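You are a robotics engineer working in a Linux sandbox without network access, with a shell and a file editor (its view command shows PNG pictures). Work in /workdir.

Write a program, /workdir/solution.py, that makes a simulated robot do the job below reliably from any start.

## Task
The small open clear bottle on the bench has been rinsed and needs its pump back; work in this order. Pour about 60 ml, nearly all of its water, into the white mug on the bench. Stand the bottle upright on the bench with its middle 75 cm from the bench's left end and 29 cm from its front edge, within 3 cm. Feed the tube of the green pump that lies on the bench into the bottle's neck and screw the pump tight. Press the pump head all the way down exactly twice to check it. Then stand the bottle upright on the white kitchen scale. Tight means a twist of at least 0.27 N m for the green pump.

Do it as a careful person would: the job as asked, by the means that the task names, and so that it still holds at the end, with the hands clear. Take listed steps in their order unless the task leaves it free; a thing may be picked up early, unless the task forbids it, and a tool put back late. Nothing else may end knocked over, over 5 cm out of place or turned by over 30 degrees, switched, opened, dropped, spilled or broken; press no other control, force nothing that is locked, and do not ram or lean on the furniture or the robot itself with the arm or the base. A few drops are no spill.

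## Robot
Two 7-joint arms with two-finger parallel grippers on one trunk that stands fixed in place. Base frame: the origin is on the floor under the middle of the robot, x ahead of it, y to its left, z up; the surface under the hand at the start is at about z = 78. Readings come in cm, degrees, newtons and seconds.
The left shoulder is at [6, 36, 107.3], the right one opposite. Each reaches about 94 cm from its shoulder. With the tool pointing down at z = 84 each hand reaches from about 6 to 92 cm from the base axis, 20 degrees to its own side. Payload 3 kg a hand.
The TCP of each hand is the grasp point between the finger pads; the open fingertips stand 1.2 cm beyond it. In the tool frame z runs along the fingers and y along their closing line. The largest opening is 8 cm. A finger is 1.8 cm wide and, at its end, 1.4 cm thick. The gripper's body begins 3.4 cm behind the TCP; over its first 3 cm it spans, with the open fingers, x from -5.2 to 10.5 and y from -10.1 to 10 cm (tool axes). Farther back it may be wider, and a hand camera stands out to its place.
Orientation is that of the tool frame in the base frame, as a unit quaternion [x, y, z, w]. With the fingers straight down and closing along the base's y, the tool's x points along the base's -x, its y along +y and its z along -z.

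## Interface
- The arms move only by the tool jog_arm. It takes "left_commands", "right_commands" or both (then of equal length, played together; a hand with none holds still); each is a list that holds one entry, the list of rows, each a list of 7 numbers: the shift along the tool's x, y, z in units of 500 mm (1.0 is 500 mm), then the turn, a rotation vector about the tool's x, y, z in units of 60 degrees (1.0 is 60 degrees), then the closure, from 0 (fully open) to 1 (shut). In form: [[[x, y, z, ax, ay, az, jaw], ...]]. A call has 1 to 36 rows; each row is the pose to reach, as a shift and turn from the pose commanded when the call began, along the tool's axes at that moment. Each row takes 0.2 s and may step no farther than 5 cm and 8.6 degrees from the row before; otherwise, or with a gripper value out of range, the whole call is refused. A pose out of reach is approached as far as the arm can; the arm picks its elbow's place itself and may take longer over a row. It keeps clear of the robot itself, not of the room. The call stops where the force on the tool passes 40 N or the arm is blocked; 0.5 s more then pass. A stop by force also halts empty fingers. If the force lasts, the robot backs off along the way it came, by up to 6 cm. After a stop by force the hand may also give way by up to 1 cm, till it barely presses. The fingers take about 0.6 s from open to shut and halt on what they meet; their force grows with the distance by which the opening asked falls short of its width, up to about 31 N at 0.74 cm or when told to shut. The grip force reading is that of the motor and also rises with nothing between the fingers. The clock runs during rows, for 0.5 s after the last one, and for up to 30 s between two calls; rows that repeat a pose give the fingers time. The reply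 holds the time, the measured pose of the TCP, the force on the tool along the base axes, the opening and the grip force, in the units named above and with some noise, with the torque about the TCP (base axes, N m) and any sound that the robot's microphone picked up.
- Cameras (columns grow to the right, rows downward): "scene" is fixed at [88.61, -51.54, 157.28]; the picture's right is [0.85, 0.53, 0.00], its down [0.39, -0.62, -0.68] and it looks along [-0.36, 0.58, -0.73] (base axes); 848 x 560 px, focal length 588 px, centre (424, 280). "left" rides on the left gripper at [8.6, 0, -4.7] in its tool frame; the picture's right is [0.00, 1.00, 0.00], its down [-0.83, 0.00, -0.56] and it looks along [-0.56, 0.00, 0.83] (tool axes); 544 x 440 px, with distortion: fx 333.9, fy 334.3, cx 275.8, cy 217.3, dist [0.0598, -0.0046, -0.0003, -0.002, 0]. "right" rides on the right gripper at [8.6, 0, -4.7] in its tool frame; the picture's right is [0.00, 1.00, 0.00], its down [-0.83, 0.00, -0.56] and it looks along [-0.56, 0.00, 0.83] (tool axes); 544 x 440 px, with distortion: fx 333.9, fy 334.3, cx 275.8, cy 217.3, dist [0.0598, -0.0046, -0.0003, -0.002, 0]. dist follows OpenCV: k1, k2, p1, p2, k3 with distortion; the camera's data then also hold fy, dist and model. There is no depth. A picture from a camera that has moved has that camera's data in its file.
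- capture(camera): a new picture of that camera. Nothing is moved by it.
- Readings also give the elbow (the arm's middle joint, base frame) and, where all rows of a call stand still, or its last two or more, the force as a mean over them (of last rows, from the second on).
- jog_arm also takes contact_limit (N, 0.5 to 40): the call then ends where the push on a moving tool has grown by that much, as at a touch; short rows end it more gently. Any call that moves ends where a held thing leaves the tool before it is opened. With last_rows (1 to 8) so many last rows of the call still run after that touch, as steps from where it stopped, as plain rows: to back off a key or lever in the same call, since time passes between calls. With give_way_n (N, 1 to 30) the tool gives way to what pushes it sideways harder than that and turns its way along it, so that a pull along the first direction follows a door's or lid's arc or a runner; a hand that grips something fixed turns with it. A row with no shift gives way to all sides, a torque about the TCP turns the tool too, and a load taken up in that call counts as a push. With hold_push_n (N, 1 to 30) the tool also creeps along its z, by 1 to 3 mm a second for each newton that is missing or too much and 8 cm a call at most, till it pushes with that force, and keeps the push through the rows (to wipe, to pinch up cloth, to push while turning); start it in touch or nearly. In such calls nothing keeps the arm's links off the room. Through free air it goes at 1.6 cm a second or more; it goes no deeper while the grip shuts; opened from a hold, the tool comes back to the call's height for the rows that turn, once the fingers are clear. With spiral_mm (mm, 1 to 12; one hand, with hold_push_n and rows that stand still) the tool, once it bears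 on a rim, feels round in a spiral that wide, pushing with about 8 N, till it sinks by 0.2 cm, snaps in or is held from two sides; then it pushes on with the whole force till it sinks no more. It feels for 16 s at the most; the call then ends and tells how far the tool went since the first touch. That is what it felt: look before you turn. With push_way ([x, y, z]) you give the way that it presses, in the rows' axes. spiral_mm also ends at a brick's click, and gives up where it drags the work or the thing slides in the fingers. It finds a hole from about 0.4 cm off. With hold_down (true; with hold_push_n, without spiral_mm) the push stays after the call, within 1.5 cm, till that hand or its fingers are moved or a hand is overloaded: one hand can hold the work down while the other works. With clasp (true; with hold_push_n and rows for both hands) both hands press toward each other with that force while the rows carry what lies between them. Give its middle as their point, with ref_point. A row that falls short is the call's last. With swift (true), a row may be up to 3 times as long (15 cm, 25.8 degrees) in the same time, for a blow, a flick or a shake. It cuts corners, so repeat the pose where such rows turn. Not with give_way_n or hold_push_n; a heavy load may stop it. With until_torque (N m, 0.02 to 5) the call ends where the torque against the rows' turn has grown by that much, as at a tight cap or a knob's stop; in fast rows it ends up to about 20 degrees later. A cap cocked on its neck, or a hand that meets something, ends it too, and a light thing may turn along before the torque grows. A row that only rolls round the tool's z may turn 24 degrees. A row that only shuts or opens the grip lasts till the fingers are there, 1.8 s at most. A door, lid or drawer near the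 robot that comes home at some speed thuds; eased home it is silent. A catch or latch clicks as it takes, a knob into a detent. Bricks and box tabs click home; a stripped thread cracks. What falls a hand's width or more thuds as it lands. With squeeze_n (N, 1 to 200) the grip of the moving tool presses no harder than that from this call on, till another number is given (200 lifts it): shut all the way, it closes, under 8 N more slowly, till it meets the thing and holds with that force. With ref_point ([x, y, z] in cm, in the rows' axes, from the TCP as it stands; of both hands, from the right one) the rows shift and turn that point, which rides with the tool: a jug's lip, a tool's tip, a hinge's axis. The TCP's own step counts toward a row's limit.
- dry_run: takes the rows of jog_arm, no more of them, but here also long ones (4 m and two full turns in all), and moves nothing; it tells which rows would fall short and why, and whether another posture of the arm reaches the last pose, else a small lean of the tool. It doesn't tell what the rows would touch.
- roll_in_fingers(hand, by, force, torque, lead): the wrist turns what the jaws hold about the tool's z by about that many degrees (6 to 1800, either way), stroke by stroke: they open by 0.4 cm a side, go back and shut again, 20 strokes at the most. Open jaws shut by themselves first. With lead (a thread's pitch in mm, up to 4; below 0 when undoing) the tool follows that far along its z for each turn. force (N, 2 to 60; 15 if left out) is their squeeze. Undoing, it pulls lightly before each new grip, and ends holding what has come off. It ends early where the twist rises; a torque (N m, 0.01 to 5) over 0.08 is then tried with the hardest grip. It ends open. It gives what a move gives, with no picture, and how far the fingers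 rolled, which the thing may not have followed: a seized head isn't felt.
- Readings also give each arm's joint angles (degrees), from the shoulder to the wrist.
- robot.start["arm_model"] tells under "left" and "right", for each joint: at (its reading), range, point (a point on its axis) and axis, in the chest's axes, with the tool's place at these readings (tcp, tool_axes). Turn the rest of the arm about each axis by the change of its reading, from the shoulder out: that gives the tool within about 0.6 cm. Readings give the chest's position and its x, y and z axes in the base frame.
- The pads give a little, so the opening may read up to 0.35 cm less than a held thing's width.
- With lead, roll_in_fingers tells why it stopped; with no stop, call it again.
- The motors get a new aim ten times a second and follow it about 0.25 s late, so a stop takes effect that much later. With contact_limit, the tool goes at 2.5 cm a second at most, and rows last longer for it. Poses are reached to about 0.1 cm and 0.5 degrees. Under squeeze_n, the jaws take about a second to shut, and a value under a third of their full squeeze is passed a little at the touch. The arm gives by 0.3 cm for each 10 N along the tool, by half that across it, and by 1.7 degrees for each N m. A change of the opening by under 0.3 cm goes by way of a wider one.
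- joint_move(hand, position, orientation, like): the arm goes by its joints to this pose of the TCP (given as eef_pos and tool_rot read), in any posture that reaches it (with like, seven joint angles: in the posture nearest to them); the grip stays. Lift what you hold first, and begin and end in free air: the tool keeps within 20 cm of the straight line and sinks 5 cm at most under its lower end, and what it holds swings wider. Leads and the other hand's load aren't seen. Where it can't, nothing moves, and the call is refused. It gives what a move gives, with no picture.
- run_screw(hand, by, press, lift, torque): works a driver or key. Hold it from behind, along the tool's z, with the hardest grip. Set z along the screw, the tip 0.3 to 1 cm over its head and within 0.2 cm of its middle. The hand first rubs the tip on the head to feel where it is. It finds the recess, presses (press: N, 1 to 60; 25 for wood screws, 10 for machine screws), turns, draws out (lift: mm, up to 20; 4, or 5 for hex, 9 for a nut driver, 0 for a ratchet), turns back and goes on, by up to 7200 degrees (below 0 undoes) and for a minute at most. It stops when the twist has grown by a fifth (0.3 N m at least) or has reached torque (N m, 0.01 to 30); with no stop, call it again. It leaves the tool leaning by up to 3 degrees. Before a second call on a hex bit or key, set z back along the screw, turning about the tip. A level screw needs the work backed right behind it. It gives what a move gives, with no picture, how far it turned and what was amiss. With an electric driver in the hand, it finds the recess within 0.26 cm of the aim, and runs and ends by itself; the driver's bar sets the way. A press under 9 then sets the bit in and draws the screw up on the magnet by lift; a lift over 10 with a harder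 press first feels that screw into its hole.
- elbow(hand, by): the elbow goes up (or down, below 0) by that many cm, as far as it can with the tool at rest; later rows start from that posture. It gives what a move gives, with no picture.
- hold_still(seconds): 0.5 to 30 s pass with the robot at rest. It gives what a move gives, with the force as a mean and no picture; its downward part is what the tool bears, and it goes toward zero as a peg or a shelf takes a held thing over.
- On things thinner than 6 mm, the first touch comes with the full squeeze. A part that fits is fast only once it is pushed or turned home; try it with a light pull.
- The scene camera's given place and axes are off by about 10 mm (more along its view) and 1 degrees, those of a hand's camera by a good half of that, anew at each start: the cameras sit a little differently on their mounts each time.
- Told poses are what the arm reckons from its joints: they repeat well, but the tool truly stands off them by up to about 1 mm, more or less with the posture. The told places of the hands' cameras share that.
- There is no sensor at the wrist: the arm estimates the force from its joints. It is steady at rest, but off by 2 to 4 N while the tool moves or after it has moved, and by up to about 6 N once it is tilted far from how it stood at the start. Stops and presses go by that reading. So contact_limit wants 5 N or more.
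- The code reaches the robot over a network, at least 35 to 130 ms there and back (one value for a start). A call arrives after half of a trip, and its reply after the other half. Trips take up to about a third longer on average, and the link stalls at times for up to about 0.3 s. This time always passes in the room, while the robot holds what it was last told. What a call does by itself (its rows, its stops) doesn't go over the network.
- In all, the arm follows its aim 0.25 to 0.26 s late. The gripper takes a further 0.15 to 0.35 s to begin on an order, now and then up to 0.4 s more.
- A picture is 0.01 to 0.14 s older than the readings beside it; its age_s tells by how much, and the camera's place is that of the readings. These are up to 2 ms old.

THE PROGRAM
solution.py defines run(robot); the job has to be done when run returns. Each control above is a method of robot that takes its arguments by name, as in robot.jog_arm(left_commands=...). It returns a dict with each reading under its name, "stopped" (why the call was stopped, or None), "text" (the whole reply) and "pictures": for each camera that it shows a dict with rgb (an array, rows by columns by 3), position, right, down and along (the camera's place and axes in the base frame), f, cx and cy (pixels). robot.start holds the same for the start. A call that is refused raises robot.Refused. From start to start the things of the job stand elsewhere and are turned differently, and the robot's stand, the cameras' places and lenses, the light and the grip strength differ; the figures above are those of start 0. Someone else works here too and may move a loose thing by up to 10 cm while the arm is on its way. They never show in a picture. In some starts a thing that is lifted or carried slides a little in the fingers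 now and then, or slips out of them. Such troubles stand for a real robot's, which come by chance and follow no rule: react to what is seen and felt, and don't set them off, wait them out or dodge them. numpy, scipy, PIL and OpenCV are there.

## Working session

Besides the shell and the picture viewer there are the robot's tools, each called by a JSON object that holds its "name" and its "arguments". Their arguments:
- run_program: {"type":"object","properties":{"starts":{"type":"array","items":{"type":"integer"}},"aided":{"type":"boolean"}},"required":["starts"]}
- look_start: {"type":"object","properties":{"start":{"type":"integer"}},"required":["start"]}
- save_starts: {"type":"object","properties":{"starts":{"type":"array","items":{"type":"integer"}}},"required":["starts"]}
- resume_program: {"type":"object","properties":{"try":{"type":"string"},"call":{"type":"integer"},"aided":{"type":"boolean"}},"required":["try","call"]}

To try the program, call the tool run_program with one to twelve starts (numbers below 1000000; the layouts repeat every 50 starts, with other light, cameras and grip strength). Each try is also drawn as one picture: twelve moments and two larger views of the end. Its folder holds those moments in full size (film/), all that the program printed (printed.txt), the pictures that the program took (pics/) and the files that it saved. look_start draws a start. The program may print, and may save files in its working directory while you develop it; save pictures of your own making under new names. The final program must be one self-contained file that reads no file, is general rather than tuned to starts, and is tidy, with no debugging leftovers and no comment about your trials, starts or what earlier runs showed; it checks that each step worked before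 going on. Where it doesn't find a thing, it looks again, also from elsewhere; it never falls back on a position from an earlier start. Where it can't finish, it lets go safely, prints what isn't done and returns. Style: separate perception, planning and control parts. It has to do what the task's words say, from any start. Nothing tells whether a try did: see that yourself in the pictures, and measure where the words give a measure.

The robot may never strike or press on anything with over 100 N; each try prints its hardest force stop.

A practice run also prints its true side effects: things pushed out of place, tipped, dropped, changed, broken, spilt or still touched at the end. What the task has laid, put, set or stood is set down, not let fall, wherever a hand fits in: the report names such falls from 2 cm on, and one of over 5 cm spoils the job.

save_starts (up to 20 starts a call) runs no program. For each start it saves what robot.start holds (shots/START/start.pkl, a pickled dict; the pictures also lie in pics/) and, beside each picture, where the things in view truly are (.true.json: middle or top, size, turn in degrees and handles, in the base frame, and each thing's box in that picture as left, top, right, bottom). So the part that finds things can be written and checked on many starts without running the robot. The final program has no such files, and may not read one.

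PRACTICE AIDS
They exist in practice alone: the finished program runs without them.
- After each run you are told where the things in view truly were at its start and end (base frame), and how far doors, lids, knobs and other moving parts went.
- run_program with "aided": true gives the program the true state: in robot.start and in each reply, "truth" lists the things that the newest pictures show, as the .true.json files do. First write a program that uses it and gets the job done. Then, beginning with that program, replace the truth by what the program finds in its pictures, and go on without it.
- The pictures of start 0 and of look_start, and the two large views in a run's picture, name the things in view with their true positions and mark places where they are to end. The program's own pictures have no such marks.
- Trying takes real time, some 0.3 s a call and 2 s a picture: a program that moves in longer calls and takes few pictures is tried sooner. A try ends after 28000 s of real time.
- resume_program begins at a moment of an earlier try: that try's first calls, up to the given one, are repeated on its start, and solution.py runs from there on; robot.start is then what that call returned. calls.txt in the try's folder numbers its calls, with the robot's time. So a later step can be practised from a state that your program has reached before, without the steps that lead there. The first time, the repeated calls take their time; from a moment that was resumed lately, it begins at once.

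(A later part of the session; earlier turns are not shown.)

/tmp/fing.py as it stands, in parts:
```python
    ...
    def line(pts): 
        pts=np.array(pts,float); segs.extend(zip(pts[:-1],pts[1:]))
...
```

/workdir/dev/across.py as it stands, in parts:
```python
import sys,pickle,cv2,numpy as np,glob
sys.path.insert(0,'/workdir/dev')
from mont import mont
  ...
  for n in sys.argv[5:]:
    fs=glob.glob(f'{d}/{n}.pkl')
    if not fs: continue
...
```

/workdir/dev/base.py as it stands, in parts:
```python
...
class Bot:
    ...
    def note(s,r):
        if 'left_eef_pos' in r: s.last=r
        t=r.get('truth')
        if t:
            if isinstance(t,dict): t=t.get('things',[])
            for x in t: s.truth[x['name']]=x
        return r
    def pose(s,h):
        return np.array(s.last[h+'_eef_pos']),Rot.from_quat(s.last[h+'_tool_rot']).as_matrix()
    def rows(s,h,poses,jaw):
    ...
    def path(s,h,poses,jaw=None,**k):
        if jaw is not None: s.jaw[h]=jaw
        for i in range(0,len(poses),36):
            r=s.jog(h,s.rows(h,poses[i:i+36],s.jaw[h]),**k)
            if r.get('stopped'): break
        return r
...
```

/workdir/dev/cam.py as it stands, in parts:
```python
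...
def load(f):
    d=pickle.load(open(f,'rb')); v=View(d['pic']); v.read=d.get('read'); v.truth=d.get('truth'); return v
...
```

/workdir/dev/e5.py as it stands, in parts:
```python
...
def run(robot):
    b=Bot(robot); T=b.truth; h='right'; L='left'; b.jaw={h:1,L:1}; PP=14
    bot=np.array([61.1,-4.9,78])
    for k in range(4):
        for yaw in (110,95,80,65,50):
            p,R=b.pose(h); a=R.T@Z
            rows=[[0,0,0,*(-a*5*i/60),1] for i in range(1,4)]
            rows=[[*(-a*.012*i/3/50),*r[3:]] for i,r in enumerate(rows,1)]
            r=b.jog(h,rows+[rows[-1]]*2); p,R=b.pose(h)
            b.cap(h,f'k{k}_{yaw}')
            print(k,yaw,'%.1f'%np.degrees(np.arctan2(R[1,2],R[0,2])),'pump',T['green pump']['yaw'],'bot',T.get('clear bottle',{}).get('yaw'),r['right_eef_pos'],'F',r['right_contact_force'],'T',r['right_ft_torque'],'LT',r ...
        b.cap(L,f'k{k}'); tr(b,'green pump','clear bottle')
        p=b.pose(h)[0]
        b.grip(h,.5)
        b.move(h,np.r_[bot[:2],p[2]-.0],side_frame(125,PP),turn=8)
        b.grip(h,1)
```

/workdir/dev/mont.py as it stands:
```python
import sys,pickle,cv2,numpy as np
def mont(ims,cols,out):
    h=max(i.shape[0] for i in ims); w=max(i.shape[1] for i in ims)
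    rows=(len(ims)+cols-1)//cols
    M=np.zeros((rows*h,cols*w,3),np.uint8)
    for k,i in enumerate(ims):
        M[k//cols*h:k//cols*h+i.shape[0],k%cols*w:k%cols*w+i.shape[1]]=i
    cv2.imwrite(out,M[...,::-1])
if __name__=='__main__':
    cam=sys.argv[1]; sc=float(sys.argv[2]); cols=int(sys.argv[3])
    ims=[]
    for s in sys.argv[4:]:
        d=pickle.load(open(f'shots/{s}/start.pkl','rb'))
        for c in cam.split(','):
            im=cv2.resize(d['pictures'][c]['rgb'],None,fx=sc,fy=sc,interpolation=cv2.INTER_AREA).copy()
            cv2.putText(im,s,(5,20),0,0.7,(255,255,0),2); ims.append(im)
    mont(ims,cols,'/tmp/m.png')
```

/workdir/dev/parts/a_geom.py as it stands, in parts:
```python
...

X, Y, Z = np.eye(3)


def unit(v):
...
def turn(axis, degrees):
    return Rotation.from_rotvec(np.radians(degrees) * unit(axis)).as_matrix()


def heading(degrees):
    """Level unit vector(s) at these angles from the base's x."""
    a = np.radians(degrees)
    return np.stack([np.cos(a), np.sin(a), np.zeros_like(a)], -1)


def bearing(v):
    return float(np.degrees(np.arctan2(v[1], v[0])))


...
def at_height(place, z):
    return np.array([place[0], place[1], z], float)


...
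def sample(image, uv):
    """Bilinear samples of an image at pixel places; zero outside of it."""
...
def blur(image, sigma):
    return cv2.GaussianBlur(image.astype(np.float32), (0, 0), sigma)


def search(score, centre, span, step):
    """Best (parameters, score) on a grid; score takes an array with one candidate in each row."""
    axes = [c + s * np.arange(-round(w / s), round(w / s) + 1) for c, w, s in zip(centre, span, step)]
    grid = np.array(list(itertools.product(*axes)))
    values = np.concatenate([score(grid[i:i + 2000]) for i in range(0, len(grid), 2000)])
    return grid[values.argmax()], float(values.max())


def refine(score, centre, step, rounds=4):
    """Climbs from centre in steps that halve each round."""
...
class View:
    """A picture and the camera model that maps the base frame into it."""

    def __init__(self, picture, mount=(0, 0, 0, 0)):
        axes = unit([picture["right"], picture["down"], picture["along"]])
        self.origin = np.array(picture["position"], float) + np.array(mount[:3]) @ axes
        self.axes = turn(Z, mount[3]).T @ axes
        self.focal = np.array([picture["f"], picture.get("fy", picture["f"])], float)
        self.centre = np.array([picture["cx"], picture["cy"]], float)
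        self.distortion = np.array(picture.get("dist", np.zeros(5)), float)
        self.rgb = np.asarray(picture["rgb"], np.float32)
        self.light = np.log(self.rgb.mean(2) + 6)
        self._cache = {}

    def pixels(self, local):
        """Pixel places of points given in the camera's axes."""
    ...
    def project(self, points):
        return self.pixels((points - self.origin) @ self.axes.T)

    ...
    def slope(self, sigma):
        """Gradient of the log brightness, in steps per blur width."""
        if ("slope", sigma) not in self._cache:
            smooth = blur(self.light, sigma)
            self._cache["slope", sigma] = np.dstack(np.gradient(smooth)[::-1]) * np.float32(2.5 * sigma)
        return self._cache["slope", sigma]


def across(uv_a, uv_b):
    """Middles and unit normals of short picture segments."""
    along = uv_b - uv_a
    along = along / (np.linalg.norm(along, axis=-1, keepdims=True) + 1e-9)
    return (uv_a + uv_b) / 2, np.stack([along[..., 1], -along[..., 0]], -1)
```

View /tmp/m.png

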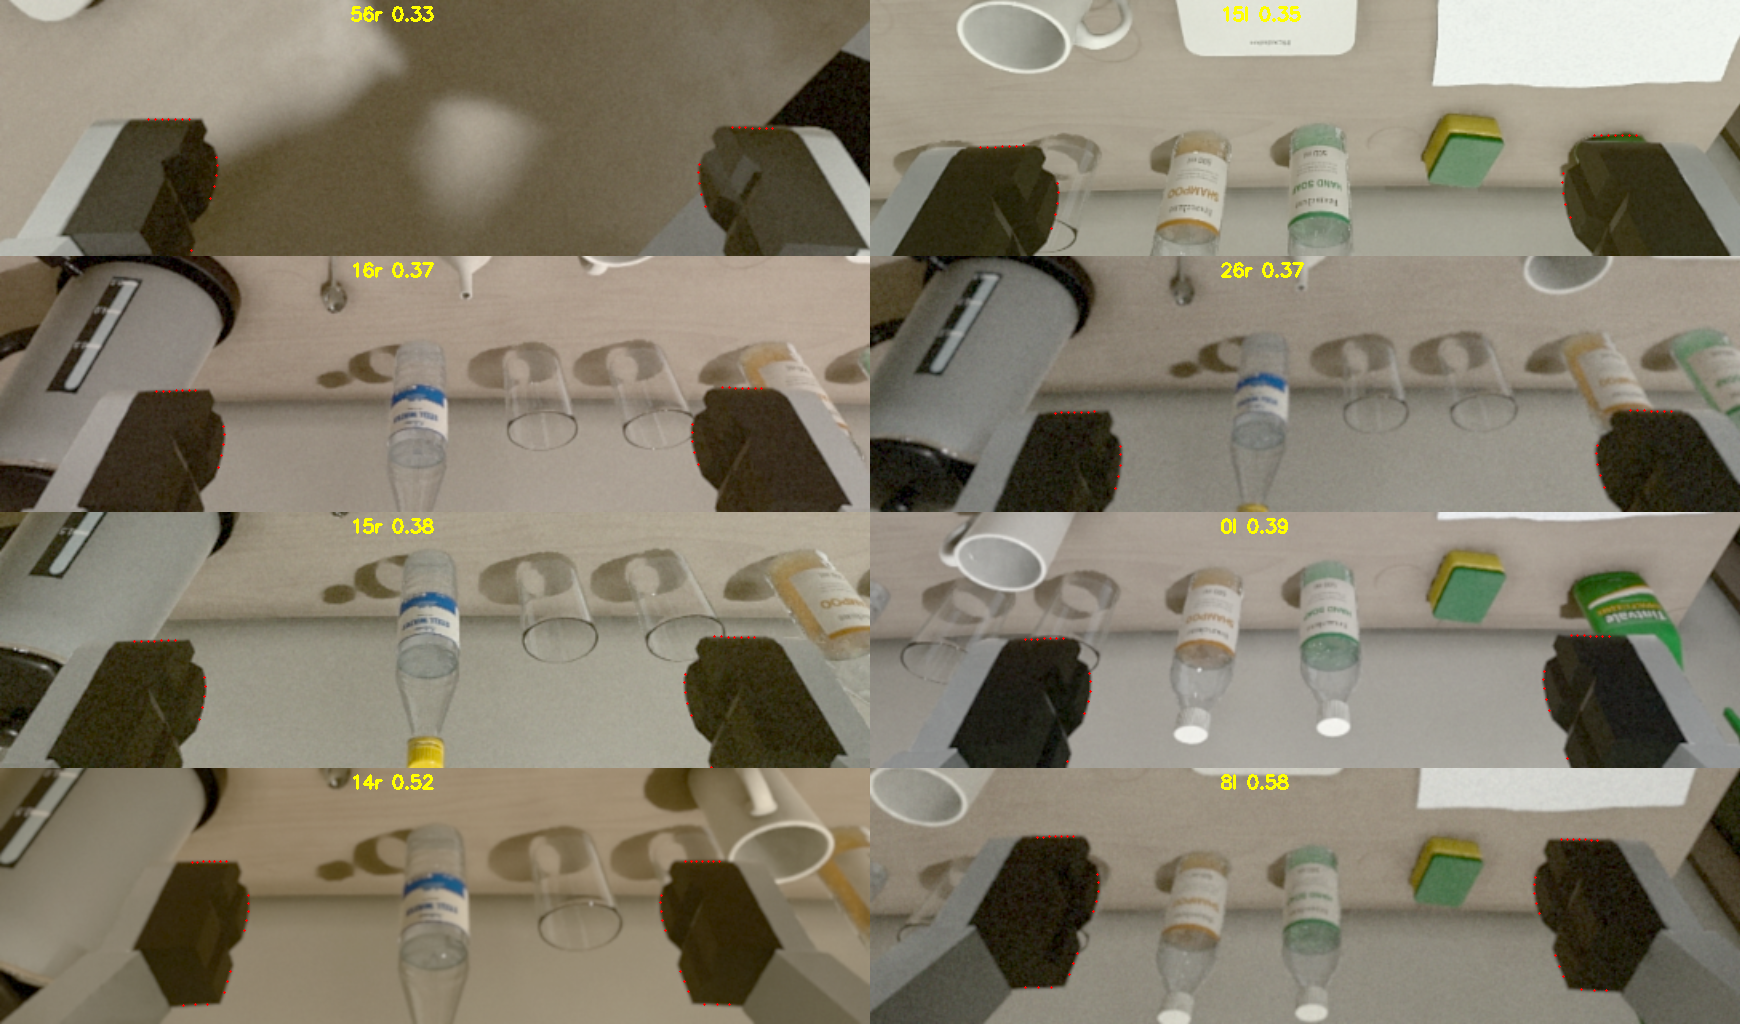

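```bash
cd /workdir && cat > dev/parts/b_mount.py <<'E'


def pad_outline(opening):
    """Segments (tool axes) along the finger pads' outline as the hand camera sees it, dark side in."""
    half, side, tip, round_, back = opening / 2, 0.86, 1.2, 0.46, -0.53
    corner = [(round_ * (1 - np.sin(a)) - side, half, tip - round_ * (1 - np.cos(a)))
              for a in np.radians([0, 20, 40, 60, 80])]
    lines = [[(0.665, half + d, 1.117) for d in np.linspace(0.8, 0.1, 8)],
             corner + [(-side, half, 0.62)],
             [(-side, half, back + d) for d in np.linspace(0.6, 0.1, 4)],
             [(-side, half + d, back) for d in np.linspace(0.1, 0.7, 4)]]
    segments = np.array([pair for line in lines for pair in zip(line[:-1], line[1:])])
    return np.concatenate([segments, segments[:, ::-1] * [1, -1, 1]])


def find_mount(shots):
    """Shift (camera axes) and roll of a hand camera on its mount, from (picture, tool pose, opening) shots."""
    seen = []
    for picture, (tcp, axes), opening in shots:
        view = View(picture)
        seen.append((view, (tcp + pad_outline(opening) @ axes.T - view.origin) @ view.axes.T))

    def fit(sigma):
        def score(mounts):
            cos, sin = (f(np.radians(mounts[:, 3]))[:, None, None] for f in (np.cos, np.sin))
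            total = 0
            for view, pads in seen:
                x, y, z = np.moveaxis(pads - mounts[:, None, None, :3], -1, 0)
                uv = view.pixels(np.stack([cos * x + sin * y, cos * y - sin * x, z], -1))
                middle, normal = across(uv[:, :, 0], uv[:, :, 1])
                step = -(sample(view.slope(sigma), middle) * normal).sum(-1)
                total = total + (step / (np.abs(step) + 1)).mean(1)
            return total / len(seen)
        return score

    mount, _ = search(fit(4), [0, 0, 0, 0], [1.4, 1.4, 2.4, 0], [0.14, 0.14, 0.3, 1])
    mount, _ = refine(fit(2.5), mount, [0.08, 0.08, 0.12, 0.5], 2)
    return refine(fit(1.2), mount, [0.03, 0.03, 0.05, 0.3], 3)
E
cat > dev/lib.py <<'E'
import sys,pickle,glob,os,time
sys.path.insert(0,'/workdir/dev')
from mont import mont
for _f in sorted(glob.glob('/workdir/dev/parts/*.py')): exec(compile(open(_f).read(),_f,'exec'))
np.set_printoptions(precision=2,suppress=True,linewidth=200)
def raw(d,n):
    r=pickle.load(open(f'{d}/{n}.pkl','rb')); rd=r['read']; p=r['pic']
    h='left' if np.linalg.norm(p['position']-np.array(rd['left_eef_pos']))<11 else 'right'
    R=Rotation.from_quat(rd[h+'_tool_rot']).as_matrix()
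    return p,h,(np.array(p['position'])-R@[8.56,0,-4.67],R),rd[h+'_opening'],r['truth']
_M={}
def mounts(d):
    if d not in _M:
        f=d+'/mounts.pk'
        if not os.path.exists(f):
            S={'left':[],'right':[]}
            for g in sorted(glob.glob(d+'/*.pkl')):
                try: p,h,pose,op,_=raw(d,os.path.basename(g)[:-4])
                except Exception: continue
                if op>7.8 and 'fy' in p: S[h].append((p,pose,op))
            pickle.dump({h:find_mount(S[h][:4])[0] for h in S if S[h]},open(f,'wb'))
        _M[d]=pickle.load(open(f,'rb'))
    return _M[d]
def view(d,n,md=None):
    p,h,pose,op,T=raw(d,n); v=View(p,mounts(md or d)[h]); v.tool=pose; v.truth=T; v.hand=h; v.opening=op; return v
def canvas(v,sc=1,box=None,gamma=.7):
    u0,v0,u1,v1=box or (0,0,v.rgb.shape[1],v.rgb.shape[0])
    M=np.array([[sc,0,(.5-u0)*sc-.5],[0,sc,(.5-v0)*sc-.5]])
    im=cv2.warpAffine((255*(v.rgb/255)**gamma).astype(np.uint8),M,(int((u1-u0)*sc),int((v1-v0)*sc)),flags=cv2.INTER_CUBIC)
    def draw(P,col=(255,0,0),r=1):
        for u in v.project(np.asarray(P).reshape(-1,3)):
            q=M@[u[0],u[1],1]
            if abs(q).max()<5000: cv2.circle(im,(int(round(q[0])),int(round(q[1]))),r,col,-1)
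    return im,draw
def label(im,t): cv2.putText(im,t,(4,18),0,.55,(255,255,0),2); return im
R9=sorted(glob.glob('/workdir/runs/009*'))
E
cat > /tmp/z.py <<'E'
import sys; sys.path.insert(0,'/workdir/dev')
from lib import *
ims=[]
for d in R9: print(d[-2:],mounts(d))
for d in [R9[i] for i in (0,2,4,5,8,10)]:
    v=view(d,'at'); t=v.truth['clear bottle']; c=at_height(t['centre'],78)
    im,dr=canvas(v,1.6,(100,0,460,360)); a=np.arange(0,360,6)
    dr(c+1.15*heading(a)+12.8*Z); dr(c+1.2*heading(a)+10.6*Z,(0,255,0)); dr(c+(heading(a)*[2.45,1.9,0])@turn(Z,t['yaw']).T+9*Z,(0,0,255))
    ims.append(label(im,d[-2:]))
mont(ims,3,'/tmp/m.png')
E
time python3 /tmp/z.py
```

```text
51 {'left': array([-0.2 ,  0.7 , -0.19,  0.17]), 'right': array([ 0.3 , -0.45, -0.01, -0.35])}
52 {'left': array([0.27, 0.22, 0.08, 0.17]), 'right': array([-0.66, -0.41, -0.5 ,  0.  ])}
53 {'left': array([-0.4 , -0.09, -0.86,  0.5 ]), 'right': array([ 0.01, -0.18,  0.96, -0.5 ])}
54 {'left': array([-0.09, -0.04,  0.43, -0.25]), 'right': array([-0.25, -0.44, -0.95,  0.17])}
55 {'left': array([-0.09,  0.09,  0.7 ,  0.07]), 'right': array([-0.13, -0.37,  0.05, -0.85])}
56 {'left': array([ 0.05, -0.06, -1.39,  0.15]), 'right': array([-0.33, -0.12,  0.85, -0.73])}
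57 {'left': array([-0.12,  0.29, -0.04, -0.25]), 'right': array([ 0.36, -0.09, -0.53,  0.15])}
58 {'left': array([ 0.06,  0.58, -1.07, -0.25]), 'right': array([ 0.27, -0.12,  1.28,  0.3 ])}
65 {'left': array([ 0.2 , -0.03, -0.4 , -0.25]), 'right': array([-0.12,  0.33, -1.15,  0.75])}
71 {'left': array([-0.23,  0.15, -0.17,  0.4 ]), 'right': array([ 0.65,  0.79, -0.19,  0.25])}
73 {'left': array([-0.29, -0.46, -0.24, -0.33]), 'right': array([-0.33,  0.52, -0.59, -0.15])}
77 {'left': array([0.12, 0.33, 0.45, 0.  ]), 'right': array([-1.1 ,  0.37,  0.31,  0.  ])}
real	0m4.158s
user	0m3.884s
sys	0m0.439s
```

View /tmp/m.png

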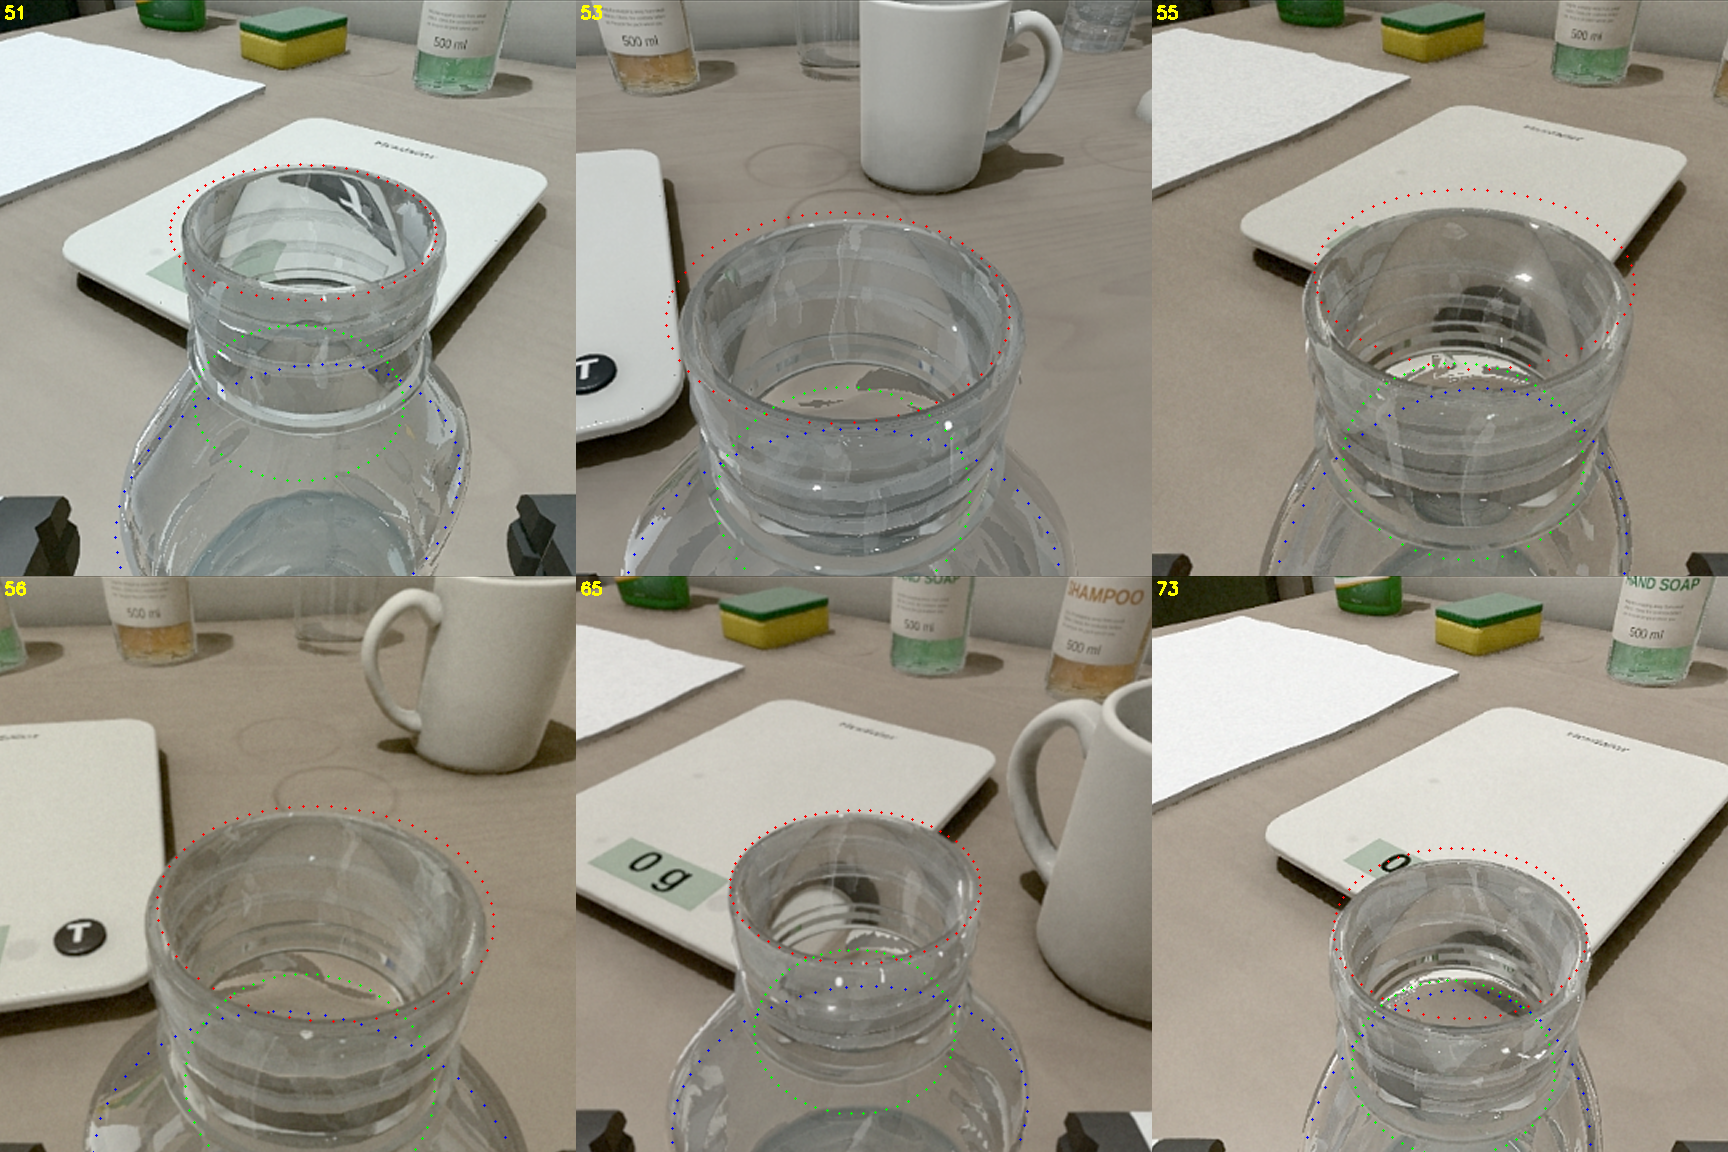

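```bash
cd /workdir && python3 - <<'E'
f='dev/parts/a_geom.py'; s=open(f).read()
s=s.replace('''        return self._cache["slope", sigma]

''','''        return self._cache["slope", sigma]

    def lines(self, sigma):
        """Direction (as a doubled angle) and clearness of edges of either sign, spread by sigma."""
        if ("lines", sigma) not in self._cache:
            gx, gy = np.moveaxis(self.slope(1.0), -1, 0)
            tensor = blur(np.dstack([gx * gx - gy * gy, 2 * gx * gy, gx * gx + gy * gy]), 0.8)
            grain = 6 * np.percentile(tensor[..., 2], 40) + 0.002
            self._cache["lines", sigma] = blur(tensor[..., :2] / (tensor[..., 2:] + grain), sigma)
        return self._cache["lines", sigma]

    def follows(self, segments, sigma):
        """How well the picture's edges run along each segment (pairs of points): 1 is best, 0 is chance."""
        uv = self.project(segments)
        middle, normal = across(uv[..., 0, :], uv[..., 1, :])
        nx, ny = normal[..., 0], normal[..., 1]
        field = sample(self.lines(sigma), middle)
        return field[..., 0] * (nx * nx - ny * ny) + field[..., 1] * 2 * nx * ny

''')
s+='''

def ring(radius, z, count=36, start=0, end=360):
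    """Segments along a level circle about the z axis."""
    points = radius * heading(np.linspace(start, end, count + 1)) + z * Z
    return np.stack([points[:-1], points[1:]], 1)
'''
open(f,'w').write(s)
E
cat > /tmp/z.py <<'E'
import sys; sys.path.insert(0,'/workdir/dev')
from lib import *
rs=np.arange(.8,1.6,.01); zs=np.arange(13.1,10.2,-.02); acc=np.zeros((3,len(zs),len(rs))); E=[]
for d in R9:
  for n in('at',):
    v=view(d,n); t=v.truth['clear bottle']; c=at_height(t['centre'],78)
    S=np.concatenate([ring(1.15,12.78,48),ring(1.0,12.8,48)])
    f=lambda sg:(lambda P:v.follows(c+S+P[:,None,None],sg).mean(1))
    p,_=search(f(3),[0,0,0],[.4,.4,0],[.04,.04,.04]); p,sc=refine(f(1),p,[.03,.03,.0],3); E.append(p); c=c+p
    b=bearing(v.origin-c); print(d[-2:],turn(Z,-b)@p,round(sc,2))
    for k,(a0,a1) in enumerate(((-50,50),(130,230),(55,125))):
        for i,z in enumerate(zs):
            G=np.array([np.concatenate([ring(r,z,12,b+a0,b+a1),ring(r,z,12,b-a1,b-a0)]) for r in rs])
            acc[k,i]+=v.follows(c+G,.7).mean(1)/12
ims=[]
for a in acc:
    im=cv2.applyColorMap(cv2.resize((a.clip(0,.7)/.7*255).astype(np.uint8),None,fx=6,fy=6),cv2.COLORMAP_INFERNO)[...,::-1].copy()
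    for i in range(0,len(zs),10): cv2.putText(im,'%.1f'%zs[i],(0,i*6+8),0,.45,(0,255,0),1)
    for i in range(0,len(rs),10): cv2.putText(im,'|%.1f'%rs[i],(i*6,30),0,.45,(0,255,255),1)
    ims.append(im)
mont(ims,3,'/tmp/m.png')
ims=[]
for d in [R9[i] for i in (0,2,4,5,7,10)]:
    v=view(d,'side'); t=v.truth['clear bottle']; c=at_height(t['centre'],78)
    im,dr=canvas(v,2.4,(200,20,330,370)); a=np.arange(0,360,6)
    dr(c+1.15*heading(a)+12.8*Z); dr(c+1.3*heading(a)+11.2*Z,(0,255,0))
    for z in (0.2,8.8): dr(c+(heading(a)*[2.45,1.9,0])@turn(Z,t['yaw']).T+z*Z,(0,0,255))
    ims.append(label(im,d[-2:]))
mont(ims,6,'/tmp/m2.png')
E
time python3 /tmp/z.py
```

```text
51 [-0.04  0.09  0.  ] 0.65
52 [-0.07  0.09  0.  ] 0.43
53 [0.15 0.08 0.  ] 0.48
54 [0.1  0.07 0.  ] 0.5
55 [ 0.3  -0.11  0.  ] 0.48
56 [ 0.16 -0.05  0.  ] 0.48
57 [ 0.09 -0.05  0.  ] 0.38
58 [0.13 0.02 0.  ] 0.45
65 [ 0.02 -0.04  0.  ] 0.48
71 [-0.03 -0.16  0.  ] 0.4
73 [ 0.22 -0.01  0.  ] 0.51
77 [0.21 0.02 0.  ] 0.37
real	0m15.235s
user	0m15.329s
sys	0m0.071s
```

View /tmp/m.png

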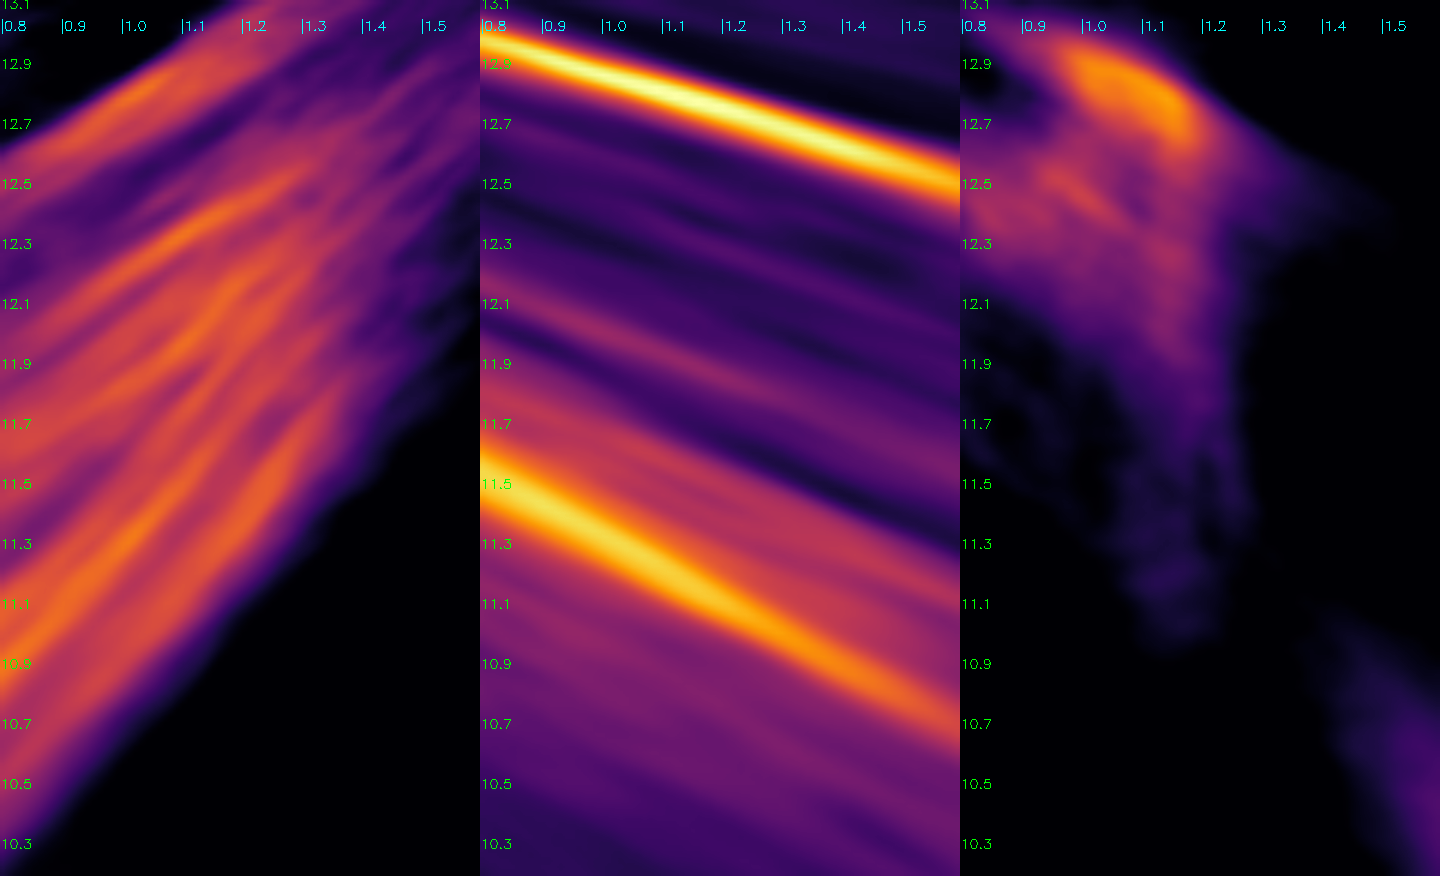

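View /tmp/m2.png

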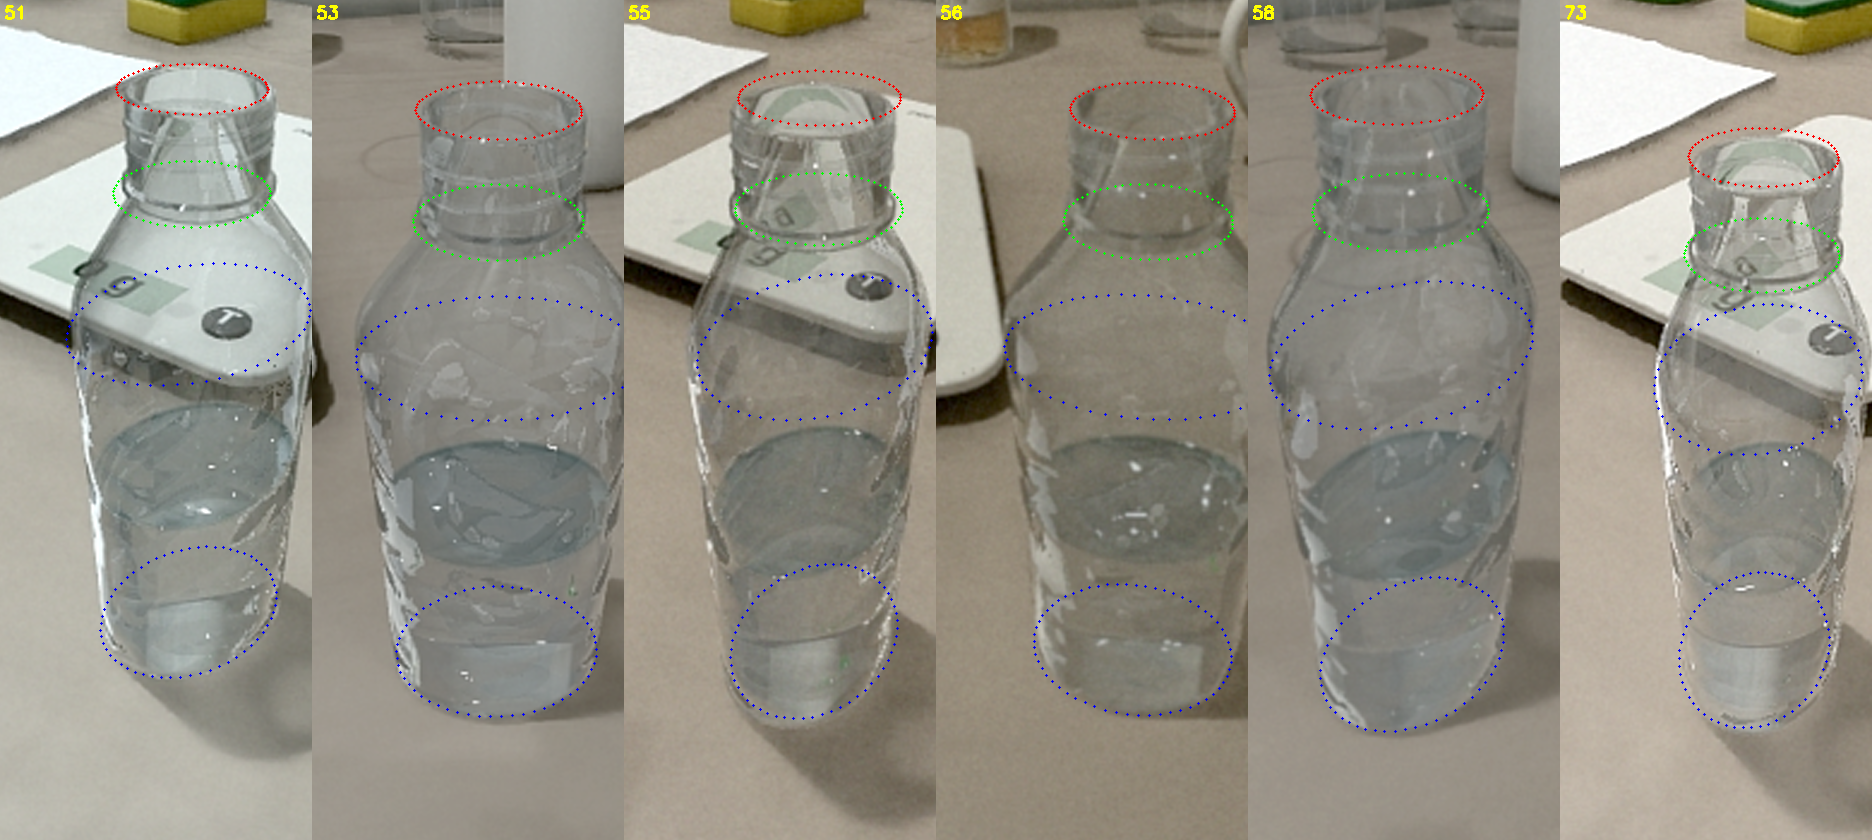

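```bash
cd /workdir && python3 - <<'E'
f='dev/parts/a_geom.py'; s=open(f).read()
s=s.replace('''    def __init__(self, picture, mount=(0, 0, 0, 0)):
''','''    def __init__(self, picture, mount=(0, 0, 0, 0), wood=None):
''')
s=s.replace('''        self._cache = {}
''','''        red, green, blue = np.moveaxis(np.log(blur(self.rgb, 0.8) + 6), -1, 0)
        self.warmth = red - blue
        self.green = green - np.maximum(red, blue)
        self.wood = self.bench_warmth() if wood is None else wood
        self.neutral = np.clip((self.wood - self.warmth) / 0.16 - 0.2, 0, 1) * (self.green < 0.2)
        self.open = np.ones(self.light.shape, np.float32)
        if "dist" in picture and "fy" in picture:
            self.open[295:, :185] = self.open[295:, 365:] = 0
        self._cache = {}

    def bench_warmth(self):
        """Red-over-blue of the bench's wood under this camera's colour cast."""
        x, y = np.meshgrid(np.arange(44.0, 90), np.arange(-40.0, 40))
        uv = self.project(np.dstack([x, y, np.full(x.shape, BENCH_Z)]))
        inside = sample(np.ones_like(self.light), uv) > 0.99
        light, warmth = sample(self.light, uv)[inside], sample(self.warmth, uv)[inside]
        if len(light) < 50:
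            return float(np.median(self.warmth))
        return float(np.percentile(warmth[light > np.percentile(light, 30)], 60))
''')
s=s.replace("X, Y, Z = np.eye(3)\n","X, Y, Z = np.eye(3)\nBENCH_Z = 78.0\n")
open(f,'w').write(s)
E
cat > /tmp/z.py <<'E'
import sys; sys.path.insert(0,'/workdir/dev')
from lib import *
ims=[]
for d in R9:
    v=view(d,'sl'); t=view(d,'top'); print(d[-2:],'%.2f %.2f'%(v.wood,t.wood),t.hand,'scale',sample(v.warmth,v.project(at_height(v.truth['kitchen scale']['centre'],79.8))), 'bottle',sample(blur(t.warmth,8),t.project(at_height(v.truth['clear bottle']['centre'],84))), end=' | ')
    ims.append(label(cv2.resize((np.dstack([v.neutral]*3)*255).astype(np.uint8),None,fx=.6,fy=.6,interpolation=cv2.INTER_AREA),d[-2:]))
for s in (1,2,3,4,5,6):
    p=pickle.load(open(f'/workdir/shots/{s}/start.pkl','rb'))['pictures']['scene']; v=View(p)
    ims.append(label(cv2.resize((np.dstack([v.neutral]*3)*255).astype(np.uint8),(326,215),interpolation=cv2.INTER_AREA),str(s)))
print({k:v for k,v in p.items() if k!='rgb'})
mont(ims,6,'/tmp/m.png')
E
time python3 /tmp/z.py
```

```text
51 0.11 0.10 left scale -0.029784804 bottle -0.06274154 | 52 0.21 0.16 right scale 0.067833126 bottle -0.03614089 | Traceback (most recent call last):
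  File "/tmp/z.py", line 5, in <module>
    v=view(d,'sl'); t=view(d,'top'); print(d[-2:],'%.2f %.2f'%(v.wood,t.wood),t.hand,'scale',sample(v.warmth,v.project(at_height(v.truth['kitchen scale']['centre'],79.8))), 'bottle',sample(blur(t.warmth,8),t.project(at_height(v.truth['clear bottle']['centre'],84))), end=' | ')
                                                                                                                                 ~~~~~~~^^^^^^^^^^^^^^^^^
KeyError: 'kitchen scale'

real	0m0.477s
user	0m0.540s
sys	0m0.067s
```

View /tmp/m.png

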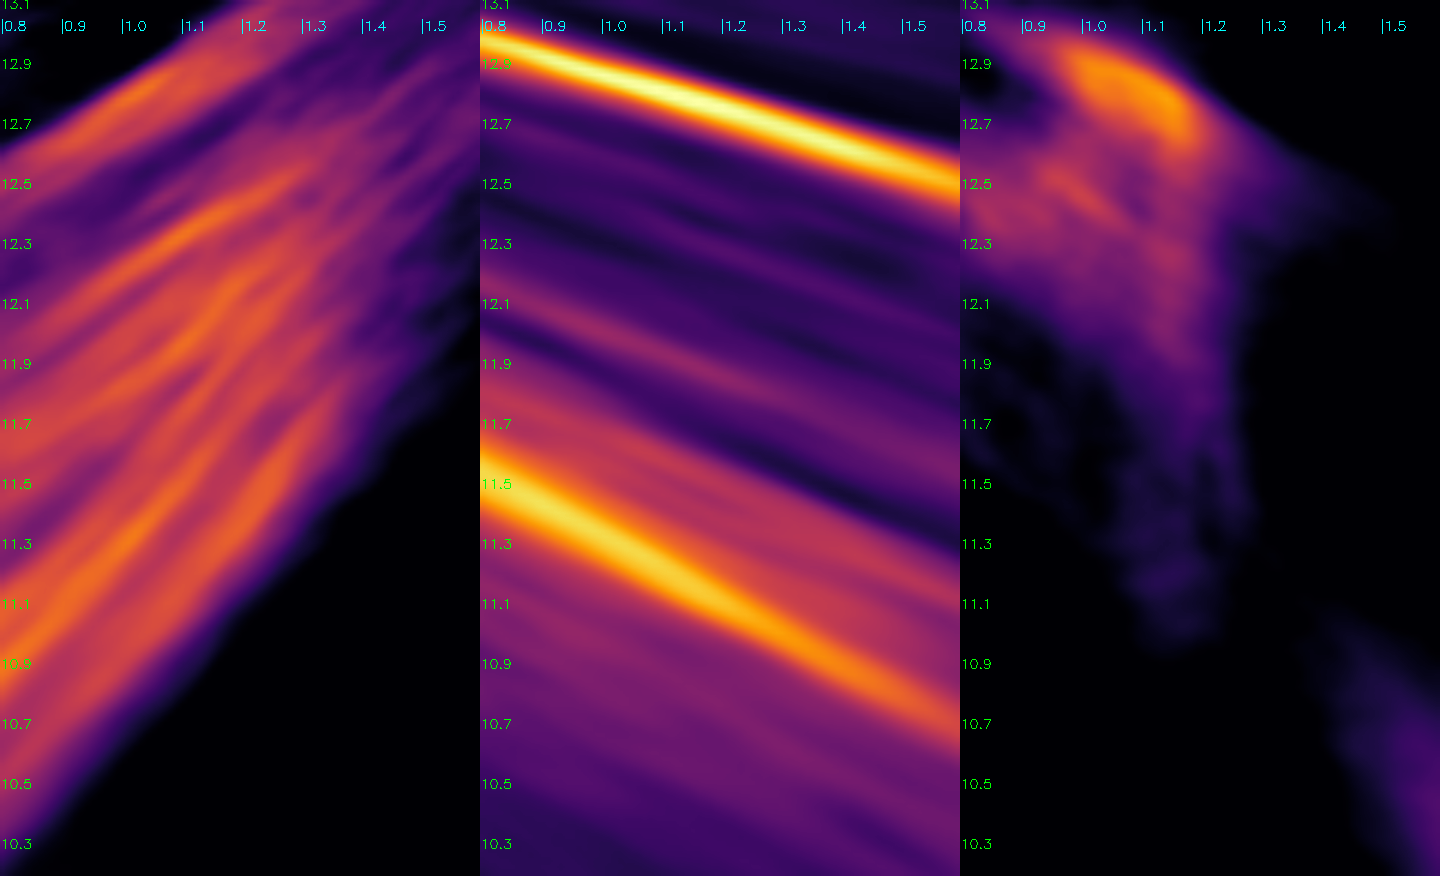

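```bash
cd /workdir && cat >> dev/lib.py <<'E'
import json
def layout(s):
    T={}
    for f in glob.glob(f'/workdir/shots/{int(s)%50}/pics/*.true.json'):
        for t in json.load(open(f))['things']: T[t['name']]=t
    return T
def shot(s,c): return pickle.load(open(f'/workdir/shots/{s}/start.pkl','rb'))['pictures'][c]
E
sed -i "s/at_height(v.truth\['kitchen scale'\]\['centre'\],79.8)/at_height(layout(d[-2:])['kitchen scale pan']['top'],79.8)/; s/'scale',sample/'scale %.2f'%sample/; s/'bottle',sample/'bottle %.2f'%sample/" /tmp/z.py && python3 /tmp/z.py
```

```text
51 0.11 0.10 left scale -0.03 bottle -0.06 | 52 0.21 0.16 right scale 0.07 bottle -0.04 | 53 0.13 0.16 right scale -0.02 bottle -0.08 | 54 0.06 0.07 left scale -0.07 bottle -0.13 | 55 0.23 0.23 left scale 0.09 bottle 0.07 | 56 0.31 0.28 right scale 0.13 bottle 0.13 | 57 0.41 0.35 right scale 0.23 bottle 0.23 | 58 0.05 0.18 right scale -0.09 bottle -0.08 | 65 0.23 0.23 left scale 0.09 bottle 0.07 | 71 0.11 0.16 right scale -0.03 bottle -0.05 | 73 0.21 0.20 left scale 0.06 bottle 0.06 | 77 0.19 0.21 right scale 0.02 bottle 0.03 | {'position': array([ 89.17, -31.12, 165.28]), 'right': array([0.79, 0.61, 0.  ]), 'down': array([ 0.51, -0.66, -0.55]), 'along': array([-0.34,  0.44, -0.83]), 'f': 655.7, 'cx': 424.0, 'cy': 280.0, 'age_s': 0.048}
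```

View /tmp/m.png

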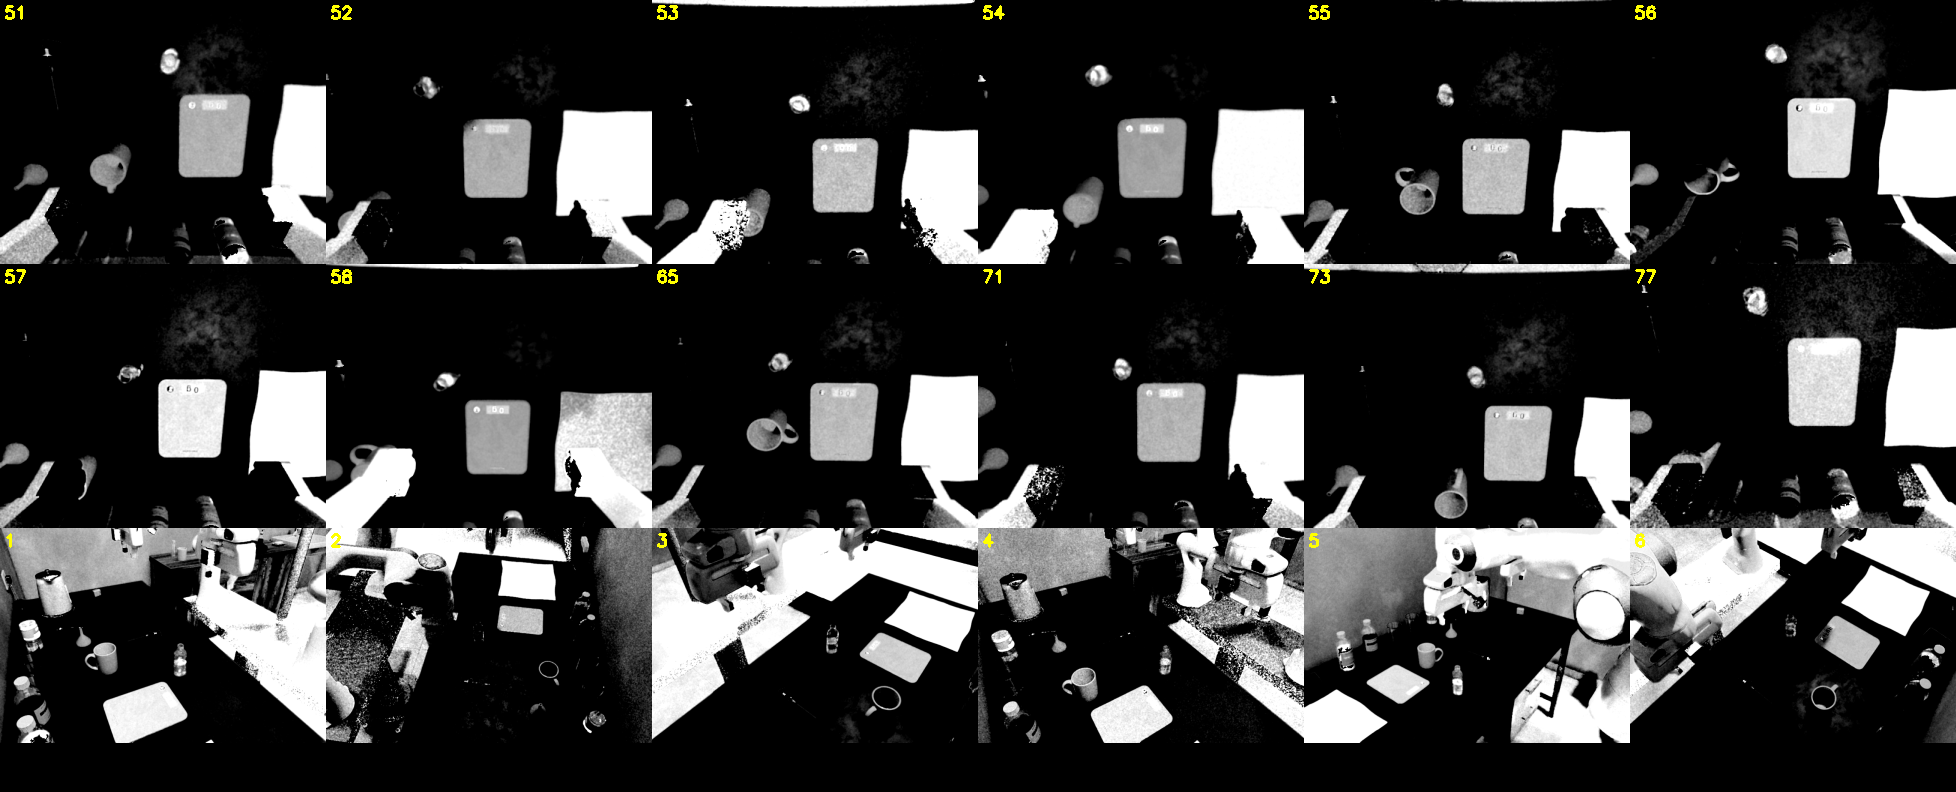

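```bash
cd /workdir && ls runs/00[3-8]*/*.pkl | sed 's/runs\///; s/_start0//; s/.pkl//' | tr '\n' ' ' && cat > /tmp/z.py <<'E'
import sys; sys.path.insert(0,'/workdir/dev')
from lib import *
R='/workdir/runs/00%d_start0'
import shutil
S={'left':[],'right':[]}
for k,n in ((3,'p1'),(3,'p2'),(3,'b1'),(3,'b2'),(3,'b3'),(5,'c0'),(5,'c1')):
    p,h,pose,op,_=raw(R%k,n)
    if op>7.8: S[h].append((p,pose,op))
d=pickle.load(open('/workdir/shots/0/start.pkl','rb'))
for h in S:
    Rr=Rotation.from_quat(d[h+'_tool_rot']).as_matrix(); p=d['pictures'][h]; S[h].append((p,(p['position']-Rr@[8.56,0,-4.67],Rr),8.0))
M={h:find_mount(S[h])[0] for h in S}; print(M)
for k in range(3,9): pickle.dump(M,open(R%k+'/mounts.pk','wb'))
ims=[]
for k,n in ((3,'p1'),(3,'p2'),(5,'c0'),(5,'c1'),(5,'c3'),(5,'c5'),(5,'d4'),(6,'e0'),(6,'e2'),(6,'e3'),(6,'e5'),(8,'m2')):
    v=view(R%k,n); ims.append(label(canvas(v,.85)[0],n))
mont(ims,4,'/tmp/m.png')
E
python3 /tmp/z.py
```

```text
003/b1 003/b2 003/b3 003/b4 003/g1 003/g2 003/p1 003/p2 003/s1 003/s2 003/s3 003/s4 004/a1 004/a2 004/a3 004/a4 004/a5 004/a6 004/a7 004/a8 004/h100 004/h115 004/h70 004/h80 004/h90 004/s100 004/s115 004/s70 004/s80 004/s90 005/c0 005/c1 005/c2 005/c3 005/c4 005/c5 005/d0 005/d1 005/d2 005/d3 005/d4 005/d5 005/d6 005/d7 005/d8 006/e0 006/e1 006/e2 006/e3 006/e4 006/e5 006/k0 006/k1 006/k2 006/k3 006/k4 006/k5 007/k0 007/k0_110 007/k0_50 007/k0_65 007/k0_80 007/k0_95 007/k1 007/k1_110 007/k1_50 007/k1_65 007/k1_80 007/k1_95 007/k2 007/k2_110 007/k2_50 007/k2_65 007/k2_80 007/k2_95 007/k3 007/k3_110 007/k3_50 007/k3_65 007/k3_80 007/k3_95 008/m0 008/m1 008/m2 008/m3 008/m4 008/m5 008/m6 008/m7 008/m8 008/n0 008/n1 008/n2 008/n3 {'left': array([-0.09, -0.39,  0.3 ,  0.25]), 'right': array([ 0.27,  0.5 , -0.48,  0.17])}
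```

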